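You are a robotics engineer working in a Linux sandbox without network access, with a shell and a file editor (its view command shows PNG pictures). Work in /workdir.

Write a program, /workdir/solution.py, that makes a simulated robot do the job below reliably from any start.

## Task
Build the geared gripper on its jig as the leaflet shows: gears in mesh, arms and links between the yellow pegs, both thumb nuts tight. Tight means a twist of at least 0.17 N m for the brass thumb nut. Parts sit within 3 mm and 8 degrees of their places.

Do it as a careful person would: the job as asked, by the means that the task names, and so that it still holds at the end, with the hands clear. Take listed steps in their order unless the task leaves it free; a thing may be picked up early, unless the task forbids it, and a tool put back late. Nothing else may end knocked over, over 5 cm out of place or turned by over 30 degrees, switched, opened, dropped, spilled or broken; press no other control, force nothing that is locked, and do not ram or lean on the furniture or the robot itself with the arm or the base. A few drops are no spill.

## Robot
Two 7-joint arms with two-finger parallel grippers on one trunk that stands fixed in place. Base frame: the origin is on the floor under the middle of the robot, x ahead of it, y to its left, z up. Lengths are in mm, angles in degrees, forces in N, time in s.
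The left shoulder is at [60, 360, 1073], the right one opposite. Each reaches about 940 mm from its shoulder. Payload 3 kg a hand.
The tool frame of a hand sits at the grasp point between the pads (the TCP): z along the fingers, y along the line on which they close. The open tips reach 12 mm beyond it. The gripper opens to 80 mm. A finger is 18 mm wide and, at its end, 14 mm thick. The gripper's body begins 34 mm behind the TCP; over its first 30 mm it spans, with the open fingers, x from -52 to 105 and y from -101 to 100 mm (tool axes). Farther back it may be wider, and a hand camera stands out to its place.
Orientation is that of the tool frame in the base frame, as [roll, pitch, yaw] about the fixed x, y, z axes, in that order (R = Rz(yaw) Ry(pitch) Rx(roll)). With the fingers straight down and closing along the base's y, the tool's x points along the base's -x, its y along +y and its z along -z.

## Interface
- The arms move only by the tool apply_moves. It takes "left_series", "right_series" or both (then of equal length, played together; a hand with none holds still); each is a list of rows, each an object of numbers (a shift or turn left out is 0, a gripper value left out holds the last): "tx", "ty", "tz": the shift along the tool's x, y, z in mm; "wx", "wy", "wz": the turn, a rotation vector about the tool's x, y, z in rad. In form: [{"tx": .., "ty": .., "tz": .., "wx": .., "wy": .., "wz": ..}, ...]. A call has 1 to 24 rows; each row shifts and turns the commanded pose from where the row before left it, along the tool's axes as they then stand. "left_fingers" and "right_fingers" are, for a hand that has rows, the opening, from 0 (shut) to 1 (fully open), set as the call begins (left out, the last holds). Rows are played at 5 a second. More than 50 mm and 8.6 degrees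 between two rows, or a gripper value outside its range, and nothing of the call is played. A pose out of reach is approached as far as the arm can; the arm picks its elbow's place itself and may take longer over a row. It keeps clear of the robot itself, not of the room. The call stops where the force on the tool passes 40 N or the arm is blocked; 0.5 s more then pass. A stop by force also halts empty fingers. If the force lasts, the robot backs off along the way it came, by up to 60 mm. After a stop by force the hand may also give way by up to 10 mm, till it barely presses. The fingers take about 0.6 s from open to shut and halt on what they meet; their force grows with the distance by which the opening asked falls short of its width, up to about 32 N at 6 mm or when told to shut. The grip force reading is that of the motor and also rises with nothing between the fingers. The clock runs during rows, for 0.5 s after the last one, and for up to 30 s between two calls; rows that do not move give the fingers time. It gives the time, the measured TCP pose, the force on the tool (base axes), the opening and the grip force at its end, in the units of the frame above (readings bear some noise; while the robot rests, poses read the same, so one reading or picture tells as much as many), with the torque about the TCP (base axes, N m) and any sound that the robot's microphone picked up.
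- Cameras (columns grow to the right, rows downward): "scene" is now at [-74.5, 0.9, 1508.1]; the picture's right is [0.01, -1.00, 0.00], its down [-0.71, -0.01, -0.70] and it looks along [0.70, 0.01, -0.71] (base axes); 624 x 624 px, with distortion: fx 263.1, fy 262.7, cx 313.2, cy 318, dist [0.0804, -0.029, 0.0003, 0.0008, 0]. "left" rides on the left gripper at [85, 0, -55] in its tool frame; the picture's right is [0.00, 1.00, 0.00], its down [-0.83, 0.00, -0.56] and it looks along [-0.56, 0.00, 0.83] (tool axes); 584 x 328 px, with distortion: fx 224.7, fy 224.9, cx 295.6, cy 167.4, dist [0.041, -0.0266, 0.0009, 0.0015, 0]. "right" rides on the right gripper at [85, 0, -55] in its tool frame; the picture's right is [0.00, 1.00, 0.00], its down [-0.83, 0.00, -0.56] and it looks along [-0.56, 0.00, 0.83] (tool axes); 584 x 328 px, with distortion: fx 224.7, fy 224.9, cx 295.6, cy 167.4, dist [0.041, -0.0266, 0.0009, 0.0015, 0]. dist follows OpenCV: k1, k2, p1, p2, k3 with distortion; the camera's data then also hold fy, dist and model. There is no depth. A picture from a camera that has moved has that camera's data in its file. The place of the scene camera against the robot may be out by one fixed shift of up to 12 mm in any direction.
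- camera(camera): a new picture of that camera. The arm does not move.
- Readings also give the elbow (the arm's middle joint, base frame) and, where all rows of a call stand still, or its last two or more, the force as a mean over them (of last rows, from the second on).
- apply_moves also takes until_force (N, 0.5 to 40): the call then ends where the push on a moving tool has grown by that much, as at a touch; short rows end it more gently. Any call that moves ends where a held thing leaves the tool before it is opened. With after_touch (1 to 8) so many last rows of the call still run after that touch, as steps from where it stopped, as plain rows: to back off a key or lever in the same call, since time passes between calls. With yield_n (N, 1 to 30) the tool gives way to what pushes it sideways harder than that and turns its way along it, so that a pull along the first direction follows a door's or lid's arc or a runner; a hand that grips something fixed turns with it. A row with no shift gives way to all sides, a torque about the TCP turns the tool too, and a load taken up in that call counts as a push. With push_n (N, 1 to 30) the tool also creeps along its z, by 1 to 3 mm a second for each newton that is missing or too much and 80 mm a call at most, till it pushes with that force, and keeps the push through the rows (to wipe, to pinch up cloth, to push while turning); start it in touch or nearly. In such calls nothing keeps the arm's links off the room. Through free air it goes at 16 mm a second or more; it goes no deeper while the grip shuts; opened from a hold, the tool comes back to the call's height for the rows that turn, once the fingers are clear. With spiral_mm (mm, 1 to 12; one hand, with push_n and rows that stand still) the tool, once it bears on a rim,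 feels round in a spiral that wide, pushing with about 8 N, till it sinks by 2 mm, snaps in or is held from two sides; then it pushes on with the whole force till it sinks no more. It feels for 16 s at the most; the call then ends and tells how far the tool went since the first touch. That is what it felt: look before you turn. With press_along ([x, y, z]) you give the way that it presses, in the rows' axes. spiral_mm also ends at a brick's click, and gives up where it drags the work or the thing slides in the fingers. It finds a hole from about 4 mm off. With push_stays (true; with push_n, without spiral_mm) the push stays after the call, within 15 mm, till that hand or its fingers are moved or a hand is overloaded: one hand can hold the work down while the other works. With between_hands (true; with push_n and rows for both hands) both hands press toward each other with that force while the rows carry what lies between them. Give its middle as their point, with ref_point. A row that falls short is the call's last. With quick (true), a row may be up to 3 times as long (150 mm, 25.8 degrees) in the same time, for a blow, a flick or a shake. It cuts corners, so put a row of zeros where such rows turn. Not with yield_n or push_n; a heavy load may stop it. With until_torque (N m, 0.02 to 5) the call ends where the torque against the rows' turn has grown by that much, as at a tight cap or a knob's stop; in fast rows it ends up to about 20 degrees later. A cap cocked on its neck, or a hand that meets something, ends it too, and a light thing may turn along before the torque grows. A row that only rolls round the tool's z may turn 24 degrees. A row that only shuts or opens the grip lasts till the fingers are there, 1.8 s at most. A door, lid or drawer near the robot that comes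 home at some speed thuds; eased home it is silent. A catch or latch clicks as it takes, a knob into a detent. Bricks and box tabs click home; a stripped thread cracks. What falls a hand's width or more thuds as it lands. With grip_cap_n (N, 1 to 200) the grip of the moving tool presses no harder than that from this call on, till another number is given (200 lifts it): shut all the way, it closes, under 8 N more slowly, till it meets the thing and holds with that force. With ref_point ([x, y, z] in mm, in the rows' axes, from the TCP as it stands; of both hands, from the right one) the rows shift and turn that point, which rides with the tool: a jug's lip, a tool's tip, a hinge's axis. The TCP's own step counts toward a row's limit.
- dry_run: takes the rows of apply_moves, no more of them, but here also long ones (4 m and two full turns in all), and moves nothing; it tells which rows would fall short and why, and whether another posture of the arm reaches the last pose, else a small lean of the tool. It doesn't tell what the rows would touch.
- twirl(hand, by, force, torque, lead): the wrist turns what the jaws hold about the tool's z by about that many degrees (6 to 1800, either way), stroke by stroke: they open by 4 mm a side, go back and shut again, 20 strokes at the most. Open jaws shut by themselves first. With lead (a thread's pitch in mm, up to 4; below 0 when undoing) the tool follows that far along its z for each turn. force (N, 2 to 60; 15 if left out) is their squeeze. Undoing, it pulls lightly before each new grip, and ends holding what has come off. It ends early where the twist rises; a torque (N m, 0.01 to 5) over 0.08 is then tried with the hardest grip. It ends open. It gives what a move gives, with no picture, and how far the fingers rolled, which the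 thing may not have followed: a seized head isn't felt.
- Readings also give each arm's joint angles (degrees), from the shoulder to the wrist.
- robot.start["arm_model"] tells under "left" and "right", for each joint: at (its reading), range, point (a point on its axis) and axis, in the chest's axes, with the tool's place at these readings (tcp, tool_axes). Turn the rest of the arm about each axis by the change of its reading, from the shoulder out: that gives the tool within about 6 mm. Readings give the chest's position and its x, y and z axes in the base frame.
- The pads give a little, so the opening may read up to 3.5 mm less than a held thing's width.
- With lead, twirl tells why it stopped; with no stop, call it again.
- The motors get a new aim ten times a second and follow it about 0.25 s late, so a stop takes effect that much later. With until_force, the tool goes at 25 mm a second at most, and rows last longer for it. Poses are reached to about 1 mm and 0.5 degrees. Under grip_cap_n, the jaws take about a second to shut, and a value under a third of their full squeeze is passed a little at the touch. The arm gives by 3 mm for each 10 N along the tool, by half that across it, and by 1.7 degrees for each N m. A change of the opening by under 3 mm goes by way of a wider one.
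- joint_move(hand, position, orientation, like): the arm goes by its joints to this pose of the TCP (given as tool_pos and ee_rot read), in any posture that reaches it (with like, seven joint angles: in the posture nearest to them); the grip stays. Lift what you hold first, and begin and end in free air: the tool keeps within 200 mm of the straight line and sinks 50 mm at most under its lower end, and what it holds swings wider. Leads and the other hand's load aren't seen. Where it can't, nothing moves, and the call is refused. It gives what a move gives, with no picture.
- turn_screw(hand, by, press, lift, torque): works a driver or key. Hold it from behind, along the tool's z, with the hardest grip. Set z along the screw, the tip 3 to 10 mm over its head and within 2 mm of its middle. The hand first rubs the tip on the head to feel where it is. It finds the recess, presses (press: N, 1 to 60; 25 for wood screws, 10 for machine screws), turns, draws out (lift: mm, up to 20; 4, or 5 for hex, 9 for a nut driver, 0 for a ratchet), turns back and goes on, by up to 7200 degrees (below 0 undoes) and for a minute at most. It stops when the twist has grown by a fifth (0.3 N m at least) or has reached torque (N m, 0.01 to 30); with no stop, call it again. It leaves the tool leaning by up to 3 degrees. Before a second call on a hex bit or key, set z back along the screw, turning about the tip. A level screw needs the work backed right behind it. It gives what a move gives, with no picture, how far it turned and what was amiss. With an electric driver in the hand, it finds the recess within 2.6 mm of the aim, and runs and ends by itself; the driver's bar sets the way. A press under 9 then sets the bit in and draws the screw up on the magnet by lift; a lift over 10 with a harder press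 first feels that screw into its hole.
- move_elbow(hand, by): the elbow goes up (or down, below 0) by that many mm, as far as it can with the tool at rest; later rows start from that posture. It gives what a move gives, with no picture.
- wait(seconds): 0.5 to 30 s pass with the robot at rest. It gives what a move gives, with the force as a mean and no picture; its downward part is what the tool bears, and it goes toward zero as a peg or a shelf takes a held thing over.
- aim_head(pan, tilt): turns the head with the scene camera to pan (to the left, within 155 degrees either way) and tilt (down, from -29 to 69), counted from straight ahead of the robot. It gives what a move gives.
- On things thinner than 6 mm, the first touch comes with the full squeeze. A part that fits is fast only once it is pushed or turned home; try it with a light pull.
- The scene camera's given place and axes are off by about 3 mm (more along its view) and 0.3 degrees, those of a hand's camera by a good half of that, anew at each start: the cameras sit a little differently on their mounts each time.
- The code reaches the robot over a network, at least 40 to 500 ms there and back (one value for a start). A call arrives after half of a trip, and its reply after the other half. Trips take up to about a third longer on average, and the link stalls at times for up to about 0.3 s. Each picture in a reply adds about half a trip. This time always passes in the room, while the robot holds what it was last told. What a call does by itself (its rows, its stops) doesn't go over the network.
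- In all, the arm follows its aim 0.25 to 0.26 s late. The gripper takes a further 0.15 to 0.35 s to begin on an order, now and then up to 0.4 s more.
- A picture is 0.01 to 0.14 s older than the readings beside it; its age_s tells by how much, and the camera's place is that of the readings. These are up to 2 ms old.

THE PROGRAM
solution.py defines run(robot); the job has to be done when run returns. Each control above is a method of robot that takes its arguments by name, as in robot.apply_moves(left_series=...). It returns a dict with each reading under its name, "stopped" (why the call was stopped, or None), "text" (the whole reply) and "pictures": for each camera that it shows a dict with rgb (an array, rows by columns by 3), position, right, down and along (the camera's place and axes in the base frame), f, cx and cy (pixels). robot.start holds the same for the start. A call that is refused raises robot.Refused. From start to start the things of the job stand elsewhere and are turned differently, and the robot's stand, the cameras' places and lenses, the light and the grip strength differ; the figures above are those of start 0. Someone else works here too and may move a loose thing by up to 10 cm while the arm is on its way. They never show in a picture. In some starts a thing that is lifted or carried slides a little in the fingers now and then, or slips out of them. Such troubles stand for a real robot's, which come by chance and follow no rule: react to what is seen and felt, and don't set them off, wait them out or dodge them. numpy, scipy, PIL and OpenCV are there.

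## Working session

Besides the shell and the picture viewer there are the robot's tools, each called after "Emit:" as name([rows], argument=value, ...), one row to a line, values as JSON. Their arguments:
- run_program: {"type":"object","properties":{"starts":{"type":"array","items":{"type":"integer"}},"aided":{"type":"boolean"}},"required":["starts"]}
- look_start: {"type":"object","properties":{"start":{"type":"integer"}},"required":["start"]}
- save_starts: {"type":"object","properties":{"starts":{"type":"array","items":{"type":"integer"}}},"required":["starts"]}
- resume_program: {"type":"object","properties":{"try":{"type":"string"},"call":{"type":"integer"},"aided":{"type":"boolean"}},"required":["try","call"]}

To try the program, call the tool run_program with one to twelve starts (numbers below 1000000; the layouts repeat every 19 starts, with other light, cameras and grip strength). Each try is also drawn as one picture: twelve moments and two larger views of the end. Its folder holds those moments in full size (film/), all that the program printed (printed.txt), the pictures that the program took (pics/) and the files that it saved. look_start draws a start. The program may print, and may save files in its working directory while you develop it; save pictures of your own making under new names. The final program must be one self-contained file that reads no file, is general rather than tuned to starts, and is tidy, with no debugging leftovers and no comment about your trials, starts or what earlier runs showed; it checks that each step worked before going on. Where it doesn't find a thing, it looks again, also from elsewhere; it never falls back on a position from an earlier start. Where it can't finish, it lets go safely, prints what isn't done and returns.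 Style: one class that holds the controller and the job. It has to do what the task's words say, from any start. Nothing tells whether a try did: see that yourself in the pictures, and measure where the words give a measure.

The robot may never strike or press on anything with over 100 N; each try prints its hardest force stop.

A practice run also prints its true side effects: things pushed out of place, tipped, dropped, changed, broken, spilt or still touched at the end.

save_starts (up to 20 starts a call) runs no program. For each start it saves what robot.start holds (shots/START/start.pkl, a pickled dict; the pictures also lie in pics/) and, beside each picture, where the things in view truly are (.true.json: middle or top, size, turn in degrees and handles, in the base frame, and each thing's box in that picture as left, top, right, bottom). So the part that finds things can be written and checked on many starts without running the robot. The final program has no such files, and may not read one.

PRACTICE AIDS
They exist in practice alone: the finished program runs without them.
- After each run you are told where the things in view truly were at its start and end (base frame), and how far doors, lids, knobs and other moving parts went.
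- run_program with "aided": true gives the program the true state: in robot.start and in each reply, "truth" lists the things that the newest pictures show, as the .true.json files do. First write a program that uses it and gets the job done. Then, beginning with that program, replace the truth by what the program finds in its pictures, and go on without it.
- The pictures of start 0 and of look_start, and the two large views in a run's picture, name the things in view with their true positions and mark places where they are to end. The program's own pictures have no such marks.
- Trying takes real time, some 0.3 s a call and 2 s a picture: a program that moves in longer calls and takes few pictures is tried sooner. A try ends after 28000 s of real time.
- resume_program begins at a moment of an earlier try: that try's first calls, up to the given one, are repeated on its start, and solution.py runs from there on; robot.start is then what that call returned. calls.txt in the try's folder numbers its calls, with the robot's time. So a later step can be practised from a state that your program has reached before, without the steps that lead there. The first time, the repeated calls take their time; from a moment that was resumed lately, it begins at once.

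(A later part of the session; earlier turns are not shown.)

View /tmp/c6.png

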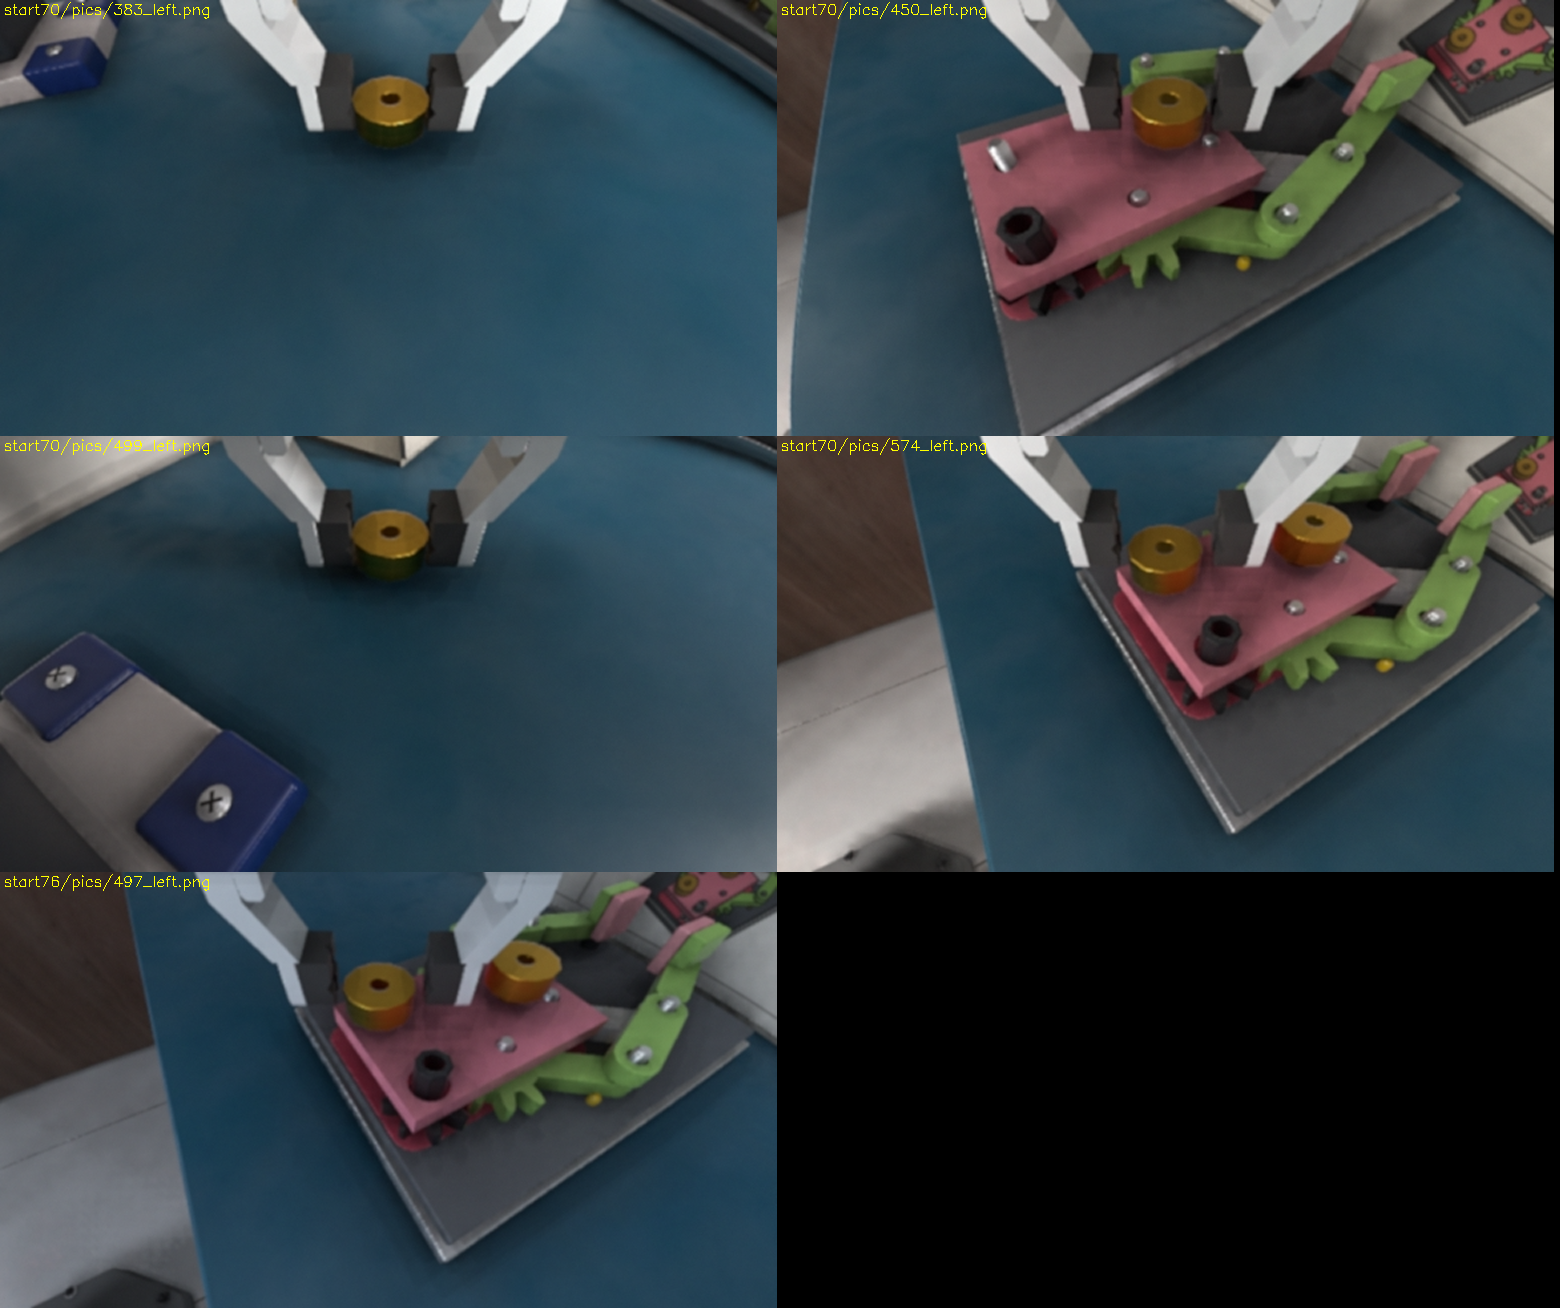

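```bash
cd /workdir; ls; ls src dev; grep -n "def " src/d_job.py
```

```text
dev
lay.py
pics
runs
shots
solution.py
src
src_017
src_022
src_024
src_026
src_028
src_031
start0
dev:
b1.py
ba1.py
ba1_11.npy
ba1_6.npy
ba2.py
ba3.py
ba4.py
ba5.py
base.py
brief.sh
c1.py
c2.py
c3.py
c4.py
c5.py
c6.py
cal.pkl
calR.npy
col.py
crop.py
d1.py
d2.py
d3.py
d4.py
det.pkl
e.py
e1.py
e2.py
e3.py
geo.py
h2.py
h3.py
hq.py
j1.py
load.py
m1.py
main.py
mk.sh
n1.py
n2.py
n3.py
n4.py
p1.py
pi.py
pl.py
pl2.py
rs.py
s1.py
sc.sh
sc1.py
sc2.py
sc3.py
sc4.py
sc5.py
sc6.py
sc7.py
seated.pkl
show.py
st.py
sub.py
t1.py
t2.py
t3.py
t4.py
t5.py
t6.py
t7.py
v1.py
v2.py
v3.py
v4.py
v5.py
v6.py
z_debug.py

src:
a_shapes.py
b_vision.py
c_space.py
d_job.py
4:def seat(kind, place, z=0.0, yaw=0.0, entry=18.3, wiggle=0.6):
31:def is_tight(twists):
39:    def __init__(self, robot):
54:    def read(self, name, hand=None):
57:    def pose(self):
60:    def play(self, rows, opening=None, **options):
74:    def follow(self, poses, rest=0, **options):
84:    def go(self, target, rest=0, **options):
95:    def travel(self, target, **options):
111:    def is_clear(self, relief, route, margin):
117:    def lower(self, target, pace, force):
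121:    def settle(self, target, pace):
126:    def release(self, opening):
130:    def park(self):
135:    def use(self, hand):
143:    def assembly(self, without=None):
147:    def stock(self, kind):
150:    def relief(self, without=()):
154:    def look(self):
163:    def load(self, view):
166:    def find_jig(self):
176:    def locate_jig(self, view, freedom=FLAT, without=None):
190:    def station(self, turn, height, back, place=None):
195:    def feel_height(self):
208:    def calibrate(self):
226:    def scan(self, anew=None):
254:    def check(self, part):
260:    def lookouts(self, hand, turn=0):
266:    def survey(self, wanted=None, turn=0):
273:    def track_down(self, kind):
286:    def hunt(self, kind, place):
304:    def seek(self, kind):
318:    def retrieve(self):
336:    def rescue(self, part):
356:    def lying(self, kind, pose):
360:    def perch(self, part):
366:    def seat(self, name):
385:    def takes(self, part, grasps, without=()):
399:    def misses_at(self, pose):
402:    def fetches(self, part, without=()):
409:    def drags(self, part, without=()):
418:    def way_out(self, take, without):
424:        def freedom(step):
437:    def plan(self, name):
464:    def free_spot(self, part, hand, grasp, onward=(), margin=12):
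486:    def pick(self, name):
510:    def drag(self, take):
523:    def grip(self, take):
540:    def measure_hold(self, held, target, rest):
553:    def check_hold(self, view):
566:    def put_down(self, onward=(), doubt=False):
591:    def approach(self, name, like):
603:    def bring_over(self, name):
622:    def insert(self, name):
639:    def mount(self, name):
649:    def verify(self, name):
660:    def inspect(self):
677:    def give_up(self, name):
684:    def strokes(self, name):
696:    def turn(self, name, hub, angle, **options):
704:    def screw_down(self, name):
727:    def regrip(self, name):
749:    def get_ready(self, hand):
759:    def missing(self):
762:    def place_next(self):
776:    def let_go(self):
784:    def recover(self):
790:    def persist(self, step, *arguments, tries=6):
803:    def build(self):
814:def run(robot):
```

```bash
cd /workdir; cat src/d_job.py | sed -n 1,420p
```

```text
# ---------------------------------------------------------------- the job


def seat(kind, place, z=0.0, yaw=0.0, entry=18.3, wiggle=0.6):
    """A part's place in the jig's frame; entry is how far above it the part first meets a pin."""
    return Record(kind=kind, pose=frame(*place, z, yaw), entry=entry, wiggle=wiggle)


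# In the order of the leaflet.
SEATS = {
    "left gear arm": seat("gear arm", GEAR_PIN, yaw=ARM_ANGLE),
    "right gear arm": seat("gear arm", np.multiply(GEAR_PIN, (1, -1)), yaw=-ARM_ANGLE, wiggle=1.5),
    "pinion": seat("pinion", PINION_PIN, entry=14, wiggle=3),
    "left link": seat("link", LINK_PIN, yaw=ARM_ANGLE),
    "right link": seat("link", np.multiply(LINK_PIN, (1, -1)), yaw=-ARM_ANGLE),
    "left jaw": seat("left jaw", polar(ARM, ARM_ANGLE) + GEAR_PIN, THICKNESS, entry=12),
    "right jaw": seat("right jaw", (polar(ARM, ARM_ANGLE) + GEAR_PIN) * (1, -1), THICKNESS, entry=12),
    "cover": seat("cover", (0, 0), COVER_SEAT, entry=17.7),
    "front nut": seat("nut", STUDS[0], COVER_SEAT + THICKNESS, entry=9.2),
    "rear nut": seat("nut", STUDS[1], COVER_SEAT + THICKNESS, entry=9.2),
}
HOVER, MOST_DROP, DRAG_COST = 55.0, 3.6, 9.0
PITCH, THREAD = 1.0, 6.2
# Where a part is tried that does not slip over its pins: shift, its direction, and share of the wiggle.
PROBES = [(0, 0, 0)] * 2 + [(0.6, 150 * k, (1, 0, -1)[k % 3]) for k in range(6)] \
    + [(1.1, 30 + 150 * k, (0, 1.5, -1.5)[k % 3]) for k in range(9)]
# A held part may sink, or pivot about the pads.
SINK, SLIDE, PADS = (0, 0, 5, 0, 0, 0), (0, 0, 5, 0, 15, 0), frame(z=-PAD)


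def is_tight(twists):
    """Judges a nut by the noisy readings since it got snug; a weak grip slips round it before they get high."""
    return max(twists, default=0) >= 0.26 or len(twists) > 21 and np.mean(sorted(twists)[-3:]) >= 0.185


class Builder:
    """Works with one hand at a time while the other is parked. A setback raises RuntimeError."""

    def __init__(self, robot):
        self.robot, self.state = robot, robot.start
        self.hand = "right"
        self.correction = {hand: np.eye(4) for hand in SIDES}
        self.gains = {hand: white_balance(robot.start["pictures"][hand]["rgb"]) for hand in SIDES}
        hands = {hand: camera_pose(robot.start["pictures"][hand]) @ inv(CAMERA) for hand in SIDES}
        self.bias = {hand: pose[:3, 3] - self.read("tool_pos", hand) for hand, pose in hands.items()}
        self.aim, self.readings, self.setbacks = self.pose(), 1, 0
        self.jig = self.chart = self.held = None
        self.loose, self.lost, self.misses = [], [], []
        self.mounted, self.turns, self.done = {}, {}, set()
        self.trim = {hand: np.zeros(3) for hand in SIDES}

    # ------------------------------------------------------------ moving

    def read(self, name, hand=None):
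        return np.array(self.state[f"{hand or self.hand}_{name}"], float)

    def pose(self):
        return frame(*self.read("tool_pos") + self.bias[self.hand], *self.read("ee_rot")[::-1]) @ TOOL

    def play(self, rows, opening=None, **options):
        """Plays rows; tells whether they ran to their end."""
        if opening is not None:
            options[self.hand + "_fingers"] = min(opening / OPEN, 1.0)
        for first in range(0, len(rows), 24):
            self.state = self.robot.apply_moves(**{self.hand + "_series": rows[first:first + 24]}, **options)
            if self.held and self.read("gripper_width") < self.held.width - 4:
                self.lost.append(thing(self.held.kind, self.pose() @ self.held.offset))
                self.held, self.aim = None, self.pose()
                raise RuntimeError(f"the {self.lost[-1].kind} slipped out of the fingers")
            if self.state["stopped"]:
                return False
        return True

    def follow(self, poses, rest=0, **options):
        """Moves through poses. The joints stick, so after short moves the aim is known as a mean of readings."""
        ended = self.play([row(start, end) for start, end in zip(poses, poses[1:])] + [{}] * rest, **options)
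        reached = self.pose()
        asked = poses[-1] if ended else min(poses, key=lambda pose: norm((pose - reached)[:3, 3]))
        steady = (ended or "until_force" in options) and near(poses[0], asked, 25, 5) and near(asked, reached, 3, 2)
        self.readings = min(self.readings + 1, 8) if steady else 1
        self.aim = between(asked, reached, 1 / self.readings)
        return ended

    def go(self, target, rest=0, **options):
        """Moves straight through free air."""
        for _ in range(3):
            if not self.follow(way(self.hand, self.aim, target, 25 if self.held else 45), rest, **options):
                reason = self.state["stopped"]
                self.play([{}])
                raise RuntimeError(f"the {self.hand} hand was stopped: {reason}")
            if near(self.pose(), target, 5, 3):
                return
        raise RuntimeError(f"the {self.hand} hand falls short of {target[:3, 3].round()}")

    def travel(self, target, **options):
        """Goes up, across by the shortest way that is clear, and down."""
        start, relief = self.pose(), self.relief()
        lowest = max(start[2, 3], target[2, 3], self.chart.table + 65)
        detours = sorted(product((0, 20, 50, 100, 170), (0, 40, 80, 130)), key=sum)
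        over_all = max(0, self.chart.table + 240 - lowest), 80
        for margin, (lift, back) in [*product((5.0, 0.5), detours), (None, over_all)]:
            ends = [raised(pose, lowest + lift - pose[2, 3]) for pose in (start, target)]
            route = [ends[0], frame(-back) @ ends[0], frame(-back) @ ends[1], ends[1]]
            if margin is None or self.is_clear(relief, route, margin):
                break
        for stop, following in zip(route, [*route[1:], target]):
            if not near(stop, self.pose(), 3, 2) and not near(stop, following, 3, 2):
                self.go(stop)
        self.go(target, rest=2, **options)

    def is_clear(self, relief, route, margin):
        points = hand_points(0, round(float(self.read("gripper_width"))), margin)
        load = rim(thing(self.held.kind, self.held.offset)) if self.held else np.zeros((1, 3))
        return all(clearance(relief, moved(pose, points)) > margin and clearance(relief, moved(pose, load)) > margin
                   for start, end in zip(route, route[1:]) for pose in way(self.hand, start, end, 12))

    def lower(self, target, pace, force):
        """Moves gently, until it meets this force; tells whether it got there."""
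        return self.follow(way(self.hand, self.aim, target, pace), until_force=force)

    def settle(self, target, pace):
        """Comes down on the target in stages, which steady the aim."""
        start = self.aim
        return all(self.lower(between(start, target, share), pace, 6) for share in (0.4, 0.7, 0.88, 1))

    def release(self, opening):
        self.held = None
        self.play([{}], opening=opening)

    def park(self):
        rest = frame(420, 470 * SIDES[self.hand], max(1000, self.chart.table + 260 if self.chart else 0))
        (self.travel if self.chart else self.go)(rest, opening=OPEN)
        self.state = self.robot.move_elbow(hand=self.hand, by=150)

    def use(self, hand):
        if hand != self.hand:
            self.park()
            self.hand = hand
            self.aim, self.readings = self.pose(), 1

    # ------------------------------------------------------------ seeing

    def assembly(self, without=None):
        return [self.jig] + [thing(SEATS[name].kind, self.jig.pose @ pose)
                             for name, pose in self.mounted.items() if name != without]

    def stock(self, kind):
        return [part for part in self.loose if part.kind == kind]

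    def relief(self, without=()):
        parts = [part for part in self.loose if id(part) not in map(id, without)]
        return make_relief(self.chart, self.assembly() + parts)

    def look(self):
        picture = self.robot.camera(camera=self.hand)["pictures"][self.hand]
        camera = camera_pose(picture)
        hand = camera @ inv(CAMERA)
        view = make_view(picture, self.gains[self.hand], camera @ self.correction[self.hand],
                         [Record(shape=fingers(self.read("gripper_width")), pose=hand)])
        view.hand = hand
        return view

    def load(self, view):
        return [thing(self.held.kind, view.hand @ self.held.offset)] if self.held else []

    def find_jig(self):
        start = self.pose()
        for y in (None, 0, -200, 200, 400):
            if y is not None:
                self.go(frame(560, y, start[2, 3]), rest=2)
            self.jig = spot_jig(self.look())
            if self.jig:
                return
        raise RuntimeError("the jig is not to be seen")

    def locate_jig(self, view, freedom=FLAT, without=None):
        """Follows the jig, which is not fixed to the table; a part that is not yet seated is left out."""
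        things, others = self.assembly(without), self.load(view)
        if without:
            others += [thing(SEATS[without].kind, raised(self.seat(without), lift)) for lift in (0, 3, 6)]
        pose, quality = fit([view], things, others, freedom)
        if quality < SURE["jig"]:
            guesses = search(view, things, self.jig.pose[2, 3], middle(self.jig), 120)
            pose, quality = max((fit([view], carried(things, guess), others, freedom, spans=(9, 5, 3, 2))
                                 for guess, _ in guesses), key=lambda result: result[1])
        if quality < SURE["jig"] * (0.7 if near(pose, self.jig.pose, 2.5, 1) else 1):
            raise RuntimeError("the jig is not where it was")
        self.jig = thing("jig", pose)

    def station(self, turn, height, back, place=None):
        """A pose from which the hand's camera looks at a place on the table, or at the jig."""
        centre = frame(*(self.jig.pose[:2, 3] if place is None else place[:2]), self.jig.pose[2, 3] + height)
        return drawn_in(self.hand, centre @ frame(yaw=bearing(self.hand, centre) + turn) @ frame(-back))

    def feel_height(self):
        """Touches a bare spot of the jig's plate with the shut fingers."""
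        for height in (130, 90):
            self.go(drawn_in(self.hand, raised(self.jig.pose, height)), rest=2)
            self.locate_jig(self.look(), (30, 30, 30, 30, 0, 0))
        spot = self.jig.pose @ frame(-20, 48 * SIDES[self.hand], TIP + 35)
        self.go(spot, opening=0)
        if self.lower(raised(spot, -60), 2, 3):
            raise RuntimeError("the fingers do not meet the jig")
        self.jig.pose[2, 3] = self.pose()[2, 3] - TIP
        self.go(raised(self.aim, 70))
        self.chart = make_chart(self.jig)

    def calibrate(self):
        """Finds how the hand's camera sits on its mount, from several views of the jig."""
        x, y, z = self.jig.pose[:3, 3]
        stations = [self.station(*where) for where in ((0, 150, 30), (-55, 92, 10), (0, 62, 0), (55, 92, 10))]
        views, poses = [], []
        for station in stations + [frame(x - 55, y + 110 * SIDES[self.hand], z + 150)]:
            self.go(drawn_in(self.hand, station), rest=2, opening=OPEN)
            views.append(self.look())
            self.locate_jig(views[-1], (30, 30, 10, 30, 0, 0))
            poses.append(self.jig.pose.copy())
            self.jig.pose[2, 3] = z
        self.correction[self.hand], self.jig.pose, quality = adjust_camera(views, poses, self.jig.pose)
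        if quality < 0.6:
            self.correction[self.hand] = np.eye(4)
            raise RuntimeError("the views of the jig do not agree")
        for view in views:
            carve(self.chart, view, [self.jig])

    def scan(self, anew=None):
        """Brings the list of loose parts and the chart up to date with what the hand sees."""
        view = self.look()
        if in_sight(view, self.jig)[0] > 0.8 and fit([view], self.assembly(), self.load(view), spans=[3])[1] < 0.3:
            with suppress(RuntimeError):
                self.locate_jig(view)
        view.occluders += self.load(view)
        fixed, known, doubtful = self.assembly(), [], []
        for part in self.loose:
            others = fixed + [other for other in self.loose if other is not part]
            shown, coloured = in_sight(view, part, others)
            part.fresh = False
            if shown < 0.75 and part is not anew or norm(middle(part) - view.pose[:3, 3]) > 380:
                known.append(part)
                continue
            pose, quality = fit([view], [part], others)
            if quality > SURE[part.kind] and shown > 0.5:
                part.pose, part.fresh = pose, part is anew
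                (doubtful if part is anew else known).append(part)
            elif coloured > 0.45 and part is not anew:
                doubtful.append(part)
        found = detect(view, self.chart.table, fixed + known)
        for part in found:
            part.fresh = norm(middle(part) - view.pose[:3, 3]) < 230
        self.loose = known + found + [part for part in doubtful
                                      if all(norm(middle(part) - middle(new)) > 25 for new in found)]
        carve(self.chart, view, fixed + self.loose)

    def check(self, part):
        """Looks afresh for a part below the hand; one that does not show counts as lost."""
        count = len(self.stock(part.kind))
        self.scan(anew=part)
        self.lost += [part] * (len(self.stock(part.kind)) < count)

    def lookouts(self, hand, turn=0):
        """The poses from which a hand looks over its side of the table."""
        side, (x, y, _) = SIDES[hand], middle(self.jig)
        return [drawn_in(hand, frame(x + ahead, y + side * aside, self.chart.table + height, side * yaw + turn))
                for ahead, aside, height, yaw in LOOKOUTS]

    def survey(self, wanted=None, turn=0):
        """Looks over the hand's side of the table, until a part of the wanted kind is known."""
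        for pose in self.lookouts(self.hand, turn):
            if not self.stock(wanted):
                self.travel(pose, opening=OPEN)
                self.scan()

    def track_down(self, kind):
        """Hunts for a part wherever its colour shows on the table on nothing that is known; gives it, or None."""
        tried = []
        for hand in sorted(SIDES, key=lambda other: other != self.hand):
            self.use(hand)
            for pose in self.lookouts(hand):
                self.travel(pose, opening=OPEN)
                for _, place, _ in stains(self.look(), [kind], self.chart.table, self.assembly() + self.loose):
                    if all(norm(place - other) > 50 for other in tried) and (part := self.hunt(kind, place)):
                        return part
                    tried.append(place)
        return None

    def hunt(self, kind, place):
        """Looks from three sides for a part near this place that may lie askew; gives it, or None."""
        relief, table, views = self.relief(), self.chart.table, []
        for turn, height, back in (0, 92, 10), (-60, 80, 45), (60, 80, 45):
            turn += 12 * (0, 1, -1)[self.setbacks % 3]
            stations = [frame(-more) @ self.station(turn, height + more, back, place) for more in range(0, 141, 20)]
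            for pose in [pose for pose in stations if self.is_clear(relief, [pose, pose], 5)][:1]:
                self.travel(pose, opening=OPEN)
                views.append(self.look())
        if len(views) < 2:
            return None
        across = np.arange(-105, 106, 3)
        space = np.stack(np.meshgrid(place[0] + across, place[1] + across, table + np.arange(3, 66, 3)), -1)
        bare = make_relief(self.chart, []).heights[::CELL, ::CELL] < table + 45
        inside = sample(~grown(~bare, 6), cells(self.chart, space))
        return find_stray(views, kind, self.assembly() + self.loose, space, inside,
                          at_height(self.chart.ground[bare], table))

    def seek(self, kind):
        """Sees to lost parts, then looks about until a part of this kind is known to lie on the table."""
        self.retrieve()
        for turn in (0, 35, -35):
            for hand in sorted(SIDES, key=lambda other: other != self.hand):
                if not self.stock(kind):
                    self.use(hand)
                    self.survey(kind, turn)
            if not self.stock(kind):
                self.lost.append(thing(kind, self.jig.pose))
                self.retrieve()
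        if not self.stock(kind):
            raise RuntimeError(f"no {kind} is to be seen")

    def retrieve(self):
        """Finds each lost part, gets it flat on the table, and looks whether it knocked anything off the jig."""
        for _ in range(8):
            if not self.lost:
                return
            part = self.hunt(self.lost[-1].kind, middle(self.lost[-1])) or self.track_down(self.lost[-1].kind)
            if part and (lean(part.pose) > 4 or self.perch(part) > 2):
                self.lost[-1] = part
                self.rescue(part)
                continue
            self.lost.pop()
            if part:
                self.loose.append(self.lying(part.kind, part.pose))
                if self.mounted and not self.lost:
                    self.travel(self.station(0, 110, 40), opening=OPEN)
                    self.inspect()
        raise RuntimeError("a part that fell does not come to lie flat")

    def rescue(self, part):
        """Lays a lost part down anew, or draws it off what it leans on."""
        takes = self.takes(part, rescues(part.kind))
        if lean(part.pose) > 35:
            for take in takes:
                take.cost += laying(part.kind, take.grasp).cost / (1 if part.kind in ACROSS else 3)
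        elif all(take.cost > DRAG_COST for take in takes) and bottom(part) < self.chart.table + 3:
            takes += self.drags(part)
        if not takes:
            raise RuntimeError(f"no hand has room to take the {part.kind} from where it fell")
        take = min(takes, key=lambda take: take.cost + lean(take.stance.pose) / 10)
        self.use(take.hand)
        self.travel(raised(take.stance.pose, HOVER), opening=take.stance.opening)
        if take.drag is None:
            self.grip(take)
            self.lost.pop()
            self.put_down(doubt=True)
        else:
            self.drag(take)

    def lying(self, kind, pose):
        """A part that lies flat on the table below this pose."""
        return thing(kind, frame(*pose[:2, 3], self.chart.table, heading(pose)))

    def perch(self, part):
        """How much higher a part's middle is than if it lay flat on the table."""
        return middle(part)[2] - self.chart.table - THICKNESS / 2

    # ------------------------------------------------------------ planning

    def seat(self, name):
        """Where a part is to go, as its mounted neighbours lie."""
        pose, mounted = SEATS[name].pose, {other: self.mounted.get(other, SEATS[other].pose) for other in SEATS}
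        if name == "right gear arm":
            pose = pose @ frame(yaw=np.clip(ARM_ANGLE - heading(mounted["left gear arm"]), -0.7, 0.7))
        elif name == "pinion":
            pose = pose @ frame(yaw=-1.5 * (heading(mounted["right gear arm"]) + ARM_ANGLE))
        elif name.endswith("link"):
            pose = frame(*pose[:3, 3], heading(mounted[name.replace("link", "gear arm")]))
        elif name.endswith("jaw"):
            side = name.split()[0]
            first, second = (complex(*moved(mounted[f"{side} {part}"], (ARM, 0, 0))[:2])
                             for part in ("gear arm", "link"))
            span = complex(JAW_SPAN[0], JAW_SPAN[1] * SIDES[side])
            centre = (first + second) / 2
            pose = (frame(centre.real, centre.imag, THICKNESS, np.angle((second - first) / span, deg=True))
                    @ frame(-span.real / 2, -span.imag / 2))
        return self.jig.pose @ pose

    def takes(self, part, grasps, without=()):
        """The ways to take a part from where it lies, cheapest first."""
        found = holds(self.relief([part, *without]), part.kind, part.pose, grasps)
        for take in found:
            take.part, take.onward, take.drag = part, None, None
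            if take.stance.lift:
                lift = frame(*take.stance.lift * take.stance.pose[2, :3])
                take.grasp = grasp_at(take.grasp.pose @ lift, take.grasp.width)
            away = norm((take.stance.pose - self.pose())[:2, 3]) / 100 \
                + abs(wrap(heading(take.stance.pose) - heading(self.pose()))) / 30
            take.cost += 1.5 if take.hand != self.hand else min(away, 1.0)
            take.cost += 6 * self.misses_at(take.stance.pose)
        return sorted(found, key=lambda take: take.cost)

    def misses_at(self, pose):
        return sum(near(pose, miss, 6, 8) for miss in self.misses)

    def fetches(self, part, without=()):
        """The ways to get a part away from where it lies: by a pinch, else by drawing it along."""
        found = self.takes(part, pinches(part.kind), without)
        if all(take.cost > DRAG_COST for take in found):
            found += self.drags(part, without)
        return sorted(found, key=lambda take: take.cost)

    def drags(self, part, without=()):
        """The ways to draw a part into the open under a fingertip."""
        found = []
        for take in self.takes(part, presses(part.kind), without)[:24]:
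            if len(found) < 4:
                take.cost, take.drag = take.cost + DRAG_COST, self.way_out(take, without)
                found += [take] * (take.drag is not None)
        return found

    def way_out(self, take, without):
        """The shift that best gets a part away from its neighbours and from high things, or None."""
        part, relief = take.part, self.relief([take.part, *without])
```

```bash
cd /workdir; sed -n 420,830p src/d_job.py
```

```text
        part, relief = take.part, self.relief([take.part, *without])
        from_high, from_any = (elbow_room(self.chart, relief, height) for height in (45, 3))
        edge, hand = rim(part), moved(raised(take.stance.pose, -self.perch(part)), hand_points(OPEN, OPEN, 0.5))

        def freedom(step):
            return min(from_high(moved(step, [middle(part)]))[0], 110) + min(from_any(moved(step, edge)).min(), 32)

        best, most = None, freedom(frame()) + 15
        for direction in range(0, 360, 15):
            for distance in range(5, 111, 5):
                step = frame(*polar(distance, direction))
                if clearance(relief, moved(step, np.vstack([hand, edge + (0, 0, 2)]))) < 0:
                    break
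                if freedom(step) - distance / 20 > most and from_high(moved(step, edge)).all():
                    best, most = step, freedom(step) - distance / 20
        return best

    def plan(self, name):
        """The part to take next and how; one that can't go straight to its seat is first laid elsewhere."""
        kind = SEATS[name].kind
        self.seek(kind)
        parts = self.stock(kind)
        mounts = holds(self.relief(), kind, self.seat(name), GRASPS[kind], MOST_DROP)
        if not mounts:
            raise RuntimeError(f"no hand has room to mount the {name}")
        direct = [(take.cost + mount.stance.cost, take) for part in parts
                  for take, mount in product(self.takes(part, GRASPS[kind]), mounts)
                  if take.hand == mount.hand and take.grasp is mount.grasp and take.stance.cost < ROOM[-1][2]]
        if direct:
            return min(direct, key=lambda option: option[0])[1]
        takes = sorted((take for part in parts for take in self.fetches(part)), key=lambda take: take.cost)
        for take in takes[:8]:
            take.onward = mounts[:8]
            if take.drag is not None or self.free_spot(take.part, take.hand, take.grasp, take.onward):
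                return take
        for part, other in product(parts, self.loose):
            if not takes and 0 < norm(middle(other) - middle(part)) < 150 and self.fetches(part, [other]):
                takes = self.fetches(other)
        if not takes:
            self.loose = [part for part in self.loose if part.kind != kind]
            raise RuntimeError(f"no hand has room to take the {kind}")
        takes[0].onward = []
        return takes[0]

    def free_spot(self, part, hand, grasp, onward=(), margin=12):
        """A stance that lays a part on the bare table, such that one of the onward holds can take it."""
        relief, best = self.relief([part]), None
        room, home = elbow_room(self.chart, relief, 1), thing(part.kind, frame())
        spots = self.chart.ground[::6, ::6].reshape(-1, 2)
        handy = moved(self.jig.pose, (15, 0, 0))[:2]
        for spot in sorted(spots[room(spots) > margin + 8], key=lambda spot: norm(spot - handy))[:120]:
            for yaw in sorted(range(0, SYMMETRY.get(part.kind, 360), 30), key=lambda yaw: abs(wrap(yaw))):
                pose = frame(*spot, self.chart.table, yaw) @ frame(*-middle(home)[:2])
                if room(moved(pose, rim(home))).min() < margin:
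                    continue
                down = best_stance(relief, hand, part.kind, pose, grasp, 0.5)
                ups = [(best_stance(relief, hold.hand, part.kind, pose, hold.grasp), hold) for hold in onward if down]
                costs = [up.cost + hold.cost - onward[0].cost for up, hold in ups if up] if onward else [0]
                if down and costs and (best is None or down.cost + min(costs) < best.cost):
                    best = Record(cost=down.cost + min(costs), pose=down.pose, opening=down.opening)
                    if best.cost < 1:
                        return best
        return best

    # ------------------------------------------------------------ handling parts

    def pick(self, name):
        """Takes the next part for this seat, or draws it into the open, after a last look from right above it."""
        for looks in range(9):
            take = self.plan(name)
            hover = raised(take.stance.pose, HOVER)
            self.use(take.hand)
            if take.part.fresh and near(self.pose(), hover, 25, 25):
                self.go(hover, opening=take.stance.opening, rest=2)
                break
            if take.part.fresh and looks > 3:
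                self.travel(hover, opening=take.stance.opening)
                break
            self.travel(hover, opening=OPEN)
            self.check(take.part)
        else:
            raise RuntimeError(f"the {take.part.kind} does not stay in sight")
        take.part.fresh = False
        if take.drag is None:
            self.grip(take)
        else:
            self.drag(take)
            self.check(take.part)
        return take

    def drag(self, take):
        target = take.stance.pose
        self.misses.append(target)
        if not self.settle(raised(target, 4), 4):
            raise RuntimeError(f"the fingers met something beside the {take.part.kind}")
        if not self.lower(self.aim @ inv(take.grasp.skew), 0.4, 2.5):
            self.go(between(self.aim, raised(target, 4), 0.2))
        if self.lower(raised(self.aim, -7 - self.perch(take.part)), 0.5, 3):
            raise RuntimeError(f"the finger does not come to rest on the {take.part.kind}")
        self.follow(way(self.hand, self.aim, take.drag @ self.aim, 2.5), push_n=4)
        self.go(raised(self.aim, HOVER), rest=2)
        take.part.pose = take.drag @ take.part.pose

    def grip(self, take):
        """Shuts the fingers on a part, and lets go again if it is not between them as planned."""
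        part, target = take.part, take.stance.pose
        must_show = take.onward is None and not self.lost and not self.misses_at(target)
        self.misses.append(target)
        if not self.settle(target, 4):
            raise RuntimeError(f"the fingers met something beside the {part.kind}")
        self.play([{}], opening=0)
        held = Record(kind=part.kind, width=self.read("gripper_width"), grasp=take.grasp)
        rest = [other for other in self.loose if other is not part]
        felt = -(take.grasp.width / 2 if self.lost else 3.5) < held.width - take.grasp.width < 1.5
        if not felt or self.measure_hold(held, target, rest) < 0.15 and must_show:
            self.release(take.stance.opening)
            raise RuntimeError(f"the fingers, {held.width} mm apart, do not hold the {part.kind} as planned")
        self.misses.pop()
        self.loose, self.held = rest, held

    def measure_hold(self, held, target, rest):
        """Notes how a part lies in the fingers while it still rests where it was; tells how well it shows there."""
        view, others = self.look(), self.assembly() + rest
        shove = inv(target) @ view.hand
        pose = target @ frame(y=shove[1, 3], yaw=heading(shove)) @ inv(held.grasp.pose)
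        freedom = 3, 1, 0, 0 if held.kind in SYMMETRY else 1, 0, 0
        fitted, quality = fit([view], [thing(held.kind, pose)], others, freedom)
        pose = fitted if quality > SURE[held.kind] and near(fitted, pose, 3, 3) else pose
        held.offset = held.first = inv(view.hand) @ pose
        held.play = SINK if held.kind == "pinion" else SLIDE
        held.reference = inv(view.hand) @ fit([view], [thing(held.kind, pose)], others, held.play, view.hand @ PADS)[0]
        return quality

    def check_hold(self, view):
        """Follows the part if it has slid in the fingers."""
        held, others = self.held, self.assembly() + self.loose
        expected = view.hand @ held.offset @ inv(held.first) @ held.reference
        pads = view.hand @ PADS
        guesses = [pads @ frame(pitch=pitch) @ inv(pads) @ expected for pitch in (0, -12, 12, -24, 24, -36, 36)]
        fits = [fit([view], [thing(held.kind, guess)], others, held.play, pads, (6, 3, 2))
                for guess in guesses[:1 if held.play is SINK else None]]
        pose, quality = fits[0] if fits[0][1] > SURE[held.kind] else max(fits, key=lambda result: result[1])
        slid = inv(view.hand) @ pose @ inv(held.reference) @ held.first
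        if quality > 0.7 * SURE[held.kind] and not near(slid, held.offset, 1.3, 2.5):
            held.offset = slid

    def put_down(self, onward=(), doubt=False):
        """Lays the held part on a free spot of the table; if there is doubt how it lies there, it counts as lost."""
        held = self.held
        for _ in range(3):
            grasp = grasp_at(inv(held.offset), held.grasp.width)
            tilted = laying(held.kind, grasp)
            options = (grasp, onward), (grasp, ()), (tilted, (), 52), (tilted, ())
            spot = next(filter(None, (self.free_spot(held, self.hand, *option) for option in options)), None)
            if not spot:
                raise RuntimeError(f"there is no free spot for the {held.kind}")
            if near(self.pose(), raised(spot.pose, HOVER), 10, 10):
                break
            self.travel(raised(spot.pose, HOVER))
            self.scan()
        self.travel(raised(spot.pose, HOVER))
        if self.lower(raised(spot.pose, 8), 5, 5):
            self.lower(raised(spot.pose, 0.3), 1, 3)
        pose = self.pose() @ held.offset
        self.release(spot.opening)
        if doubt or lean(pose) > 12:
            self.lost.append(thing(held.kind, pose))
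        else:
            self.loose.append(self.lying(held.kind, pose))
        self.go(raised(self.aim, HOVER))

    def approach(self, name, like):
        """The stance that holds the part on its seat, or as little above it as the fingers allow."""
        grasp = grasp_at(inv(self.held.offset), self.held.grasp.width)
        if self.held.kind == "nut":
            start = self.strokes(name)[0]
            place = frame(*self.seat(name)[:3, 3], heading(start.pose) - heading(grasp.pose))
            return Record(pose=raised(place, THREAD) @ grasp.pose, opening=start.opening, lift=THREAD)
        found = best_stance(self.relief(), self.hand, self.held.kind, self.seat(name), grasp, MOST_DROP + 1.5, like)
        if not found:
            raise RuntimeError(f"there is no room to mount the {name} as it is held")
        return found

    def bring_over(self, name):
        """Holds the part just over its pins, by a close look at the jig and at the part."""
        for looks in range(5):
            target = self.approach(name, self.pose() if looks else None)
            entry = raised(target.pose, SEATS[name].entry + 2 - target.lift)
            hover = raised(entry, 14)
            if looks and near(self.pose(), hover, 8, 6):
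                break
            self.travel(hover)
            view = self.look()
            self.locate_jig(view)
            self.check_hold(view)
        else:
            raise RuntimeError(f"the place of the {name} does not hold still")
        self.go(hover)
        if not self.settle(entry, 2):
            raise RuntimeError(f"the {name} met something over its place")
        return target

    def insert(self, name):
        """Slips the held part over its pins, shifting it a little whenever it comes to rest on something."""
        target, offset = self.bring_over(name), self.held.offset
        centre, deepest, probes = target.pose @ offset, self.aim[2, 3] - 2, list(PROBES)
        while probes:
            shift, direction, share = probes.pop(0)
            aim = centre @ frame(*polar(shift, direction), yaw=share * SEATS[name].wiggle) @ inv(offset)
            if self.state["stopped"]:
                self.lower(raised(aim, self.aim[2, 3] - aim[2, 3] + 2), 2, 8)
            slack = 3.2 if len(probes) < 5 and self.held.kind != "nut" else max(1.8, 3.2 - target.lift)
            if self.lower(aim, 0.5, 3.5) or self.pose()[2, 3] < aim[2, 3] + slack:
                return target
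            if self.pose()[2, 3] < deepest - 1.2:
                deepest, probes = self.pose()[2, 3], PROBES[1:]
                centre[:2, 3] = (self.pose() @ offset)[:2, 3]
        raise RuntimeError(f"the {name} does not go down")

    def mount(self, name):
        target = self.insert(name)
        if SEATS[name].kind == "nut":
            self.held, self.mounted[name], self.turns[name] = None, SEATS[name].pose, 0.0
            self.lower(raised(self.aim, -1.5), 1, 10)
        else:
            pose = inv(self.jig.pose) @ self.pose() @ self.held.offset
            self.release(target.opening)
            self.mounted[name] = frame(*pose[:2, 3], SEATS[name].pose[2, 3], heading(pose))

    def verify(self, name):
        """Sees that the part is on its seat, if need be from elsewhere."""
        self.go(raised(self.aim, 35))
        self.play([{}, {}], opening=OPEN)
        for turn in (None, 0, 50, -50):
            if turn is not None:
                self.travel(self.station(turn, 90, 10))
            if name in self.inspect():
                return
        self.give_up(name)

    def inspect(self):
        """The mounted parts that show on their seats. Notes how they lie, and gives up one whose seat is bare."""
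        view, seated = self.look(), {}
        self.locate_jig(view)
        for name in [name for name in self.mounted if SEATS[name].kind != "nut"]:
            item, others = thing(SEATS[name].kind, self.jig.pose @ self.mounted[name]), self.assembly(name)
            shown, coloured = in_sight(view, item, others)
            if shown > 0.65 and coloured < 0.25:
                self.give_up(name)
            pose, quality = fit([view], [item], others)
            off = inv(self.seat(name)) @ pose
            turned = abs(wrap(heading(off), SYMMETRY.get(item.kind, 360))) > (7.5 if item.kind in SYMMETRY else 3)
            if quality > SURE[item.kind] and shown > 0.5 and norm(off[:2, 3]) < 2.2 and not turned:
                seated[name] = self.mounted[name] if name == "cover" else inv(self.jig.pose) @ pose
        self.mounted.update(seated)
        return seated

    def give_up(self, name):
        self.done.discard(name)
        self.lost.append(thing(SEATS[name].kind, self.jig.pose @ self.mounted.pop(name)))
        raise RuntimeError(f"the {name} is not on its seat")

    # ------------------------------------------------------------ nuts

    def strokes(self, name):
        """The stances of the longest clockwise turn that the hand has room for on a nut, 10 degrees apart."""
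        relief, grasp = make_relief(self.chart, self.assembly(name) + self.loose), GRASPS["nut"][0]
        place = self.seat(name)
        first = bearing(self.hand, place) - 45 * SIDES[self.hand] + 140
        options = [stance(relief, self.hand, frame(*place[:3, 3], first - turn) @ grasp.pose, grasp, MOST_DROP,
                          ROOM[2:3]) for turn in range(0, 281, 10)]
        longest = max((list(run) for free, run in groupby(options, bool) if free), key=len, default=[])
        if len(longest) < 7:
            raise RuntimeError(f"there is no room to turn the {name}")
        return longest

    def turn(self, name, hub, angle, **options):
        """Turns the nut clockwise about the upright axis through hub, following its thread."""
        start, steps = self.aim, np.linspace(0, angle, int(np.ceil(angle / 6)) + 1)
        poses = [frame(*hub, -PITCH * step / 360, -step) @ frame(*-hub) @ start for step in steps]
        ended = self.follow(poses, **options)
        self.turns[name] += (swing(self.hand, start) - swing(self.hand, self.pose())) / 360
        return ended

    def screw_down(self, name):
        """Spins the nut down stroke by stroke, then tightens it in small steps while reading the twist."""
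        gripped, snug, twists = self.read("gripper_width") < GRASPS["nut"][0].width + 1, False, []
        for _ in range(16):
            if not gripped:
                self.regrip(name)
            strokes, hub = self.strokes(name), self.aim[:2, 3]
            end = swing(self.hand, strokes[-1].pose)
            snug = snug or not self.turn(name, hub, swing(self.hand, self.aim) - end - 20, until_torque=0.1)
            while snug and swing(self.hand, self.aim) > end + 4 and not is_tight(twists):
                self.turn(name, hub, 3.5)
                twists.append(self.read("wrist_torque")[2])
                if len(twists) >= 10 and max(twists[-10:]) < 0.09:
                    snug, twists = False, []
            self.release(strokes[0].opening)
            gripped = False
            if is_tight(twists):
                if self.turns[name] > THREAD / PITCH - 1.2:
                    print(f"{name}: tight with {max(twists):.2f} N m after {self.turns[name]:.1f} turns")
                    return
                snug, twists = False, []
        raise RuntimeError(f"the {name} does not get tight")

    def regrip(self, name):
        """Swings the open hand back round the nut and grips it again, trimmed so as not to shove the jig."""
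        start = self.strokes(name)[0]
        if norm((start.pose - self.aim)[:3, 3]) > 15:
            self.travel(raised(start.pose, 40), opening=start.opening)
        else:
            back = swing(self.hand, start.pose) - swing(self.hand, self.aim)
            self.follow([self.aim @ frame(yaw=turn) for turn in np.linspace(0, back, int(back / 23) + 2)], rest=1)
        before = self.seat(name)
        self.locate_jig(self.look(), without=name)
        creep, trim = (self.seat(name) - before)[:3, 3], self.trim[self.hand]
        trim[:] = np.clip(trim - 0.5 * creep * (norm(creep) < 3), -1.2, 1.2)
        strokes = self.strokes(name)
        target = raised(frame(*trim) @ strokes[0].pose, max(option.lift for option in strokes) - strokes[0].lift + 0.8)
        if not all([self.lower(target, 2, 8), self.lower(target, 2, 8)]):
            raise RuntimeError(f"the fingers met something beside the {name}")
        self.play([{}], opening=0)
        if self.read("gripper_width") < GRASPS["nut"][0].width - 4:
            self.give_up(name)

    # ------------------------------------------------------------ the whole job

    def get_ready(self, hand):
        self.use(hand)
        if not self.chart:
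            self.find_jig()
            self.feel_height()
        else:
            self.travel(self.station(0, 150, 30))
        self.calibrate()
        self.survey()

    def missing(self):
        return [name for name in SEATS if name not in self.done]

    def place_next(self):
        name = self.missing()[0]
        for _ in range(6):
            if name not in self.mounted:
                take = self.pick(name)
                if take.onward is None:
                    self.mount(name)
                elif self.held:
                    self.put_down(take.onward)
        if name not in self.mounted:
            raise RuntimeError(f"no grip on the {name} suits its seat")
        (self.screw_down if SEATS[name].kind == "nut" else self.verify)(name)
        self.done.add(name)

    def let_go(self):
        """Gets the hand empty and up in free air."""
        if not self.held:
            self.release(self.read("gripper_width") + 6)
        self.go(raised(self.aim, max(0, self.chart.table + 85 - self.aim[2, 3]) if self.chart else 60))
        if self.held:
            self.put_down()

    def recover(self):
        self.let_go()
        if self.chart:
            self.go(raised(self.aim, 30), opening=OPEN, rest=2)
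            (self.retrieve if self.lost else self.scan)()

    def persist(self, step, *arguments, tries=6):
        """Does a step, anew after each setback; tells whether it worked."""
        for attempt in range(tries):
            try:
                if attempt:
                    self.recover()
                step(*arguments)
                return True
            except (RuntimeError, ValueError, self.robot.Refused) as setback:
                self.setbacks += 1
                print(setback)
        return False

    def build(self):
        self.use("left")
        if all(self.persist(self.get_ready, hand, tries=3) for hand in SIDES):
            for _ in range(2 * len(SEATS)):
                if not self.missing() or not self.persist(self.place_next):
                    break
        self.persist(self.let_go, tries=2)
        self.persist(self.park, tries=2)
        print("not done: " + ", ".join(self.missing()) if self.missing() else "the gripper is built")


def run(robot):
    Builder(robot).build()
```

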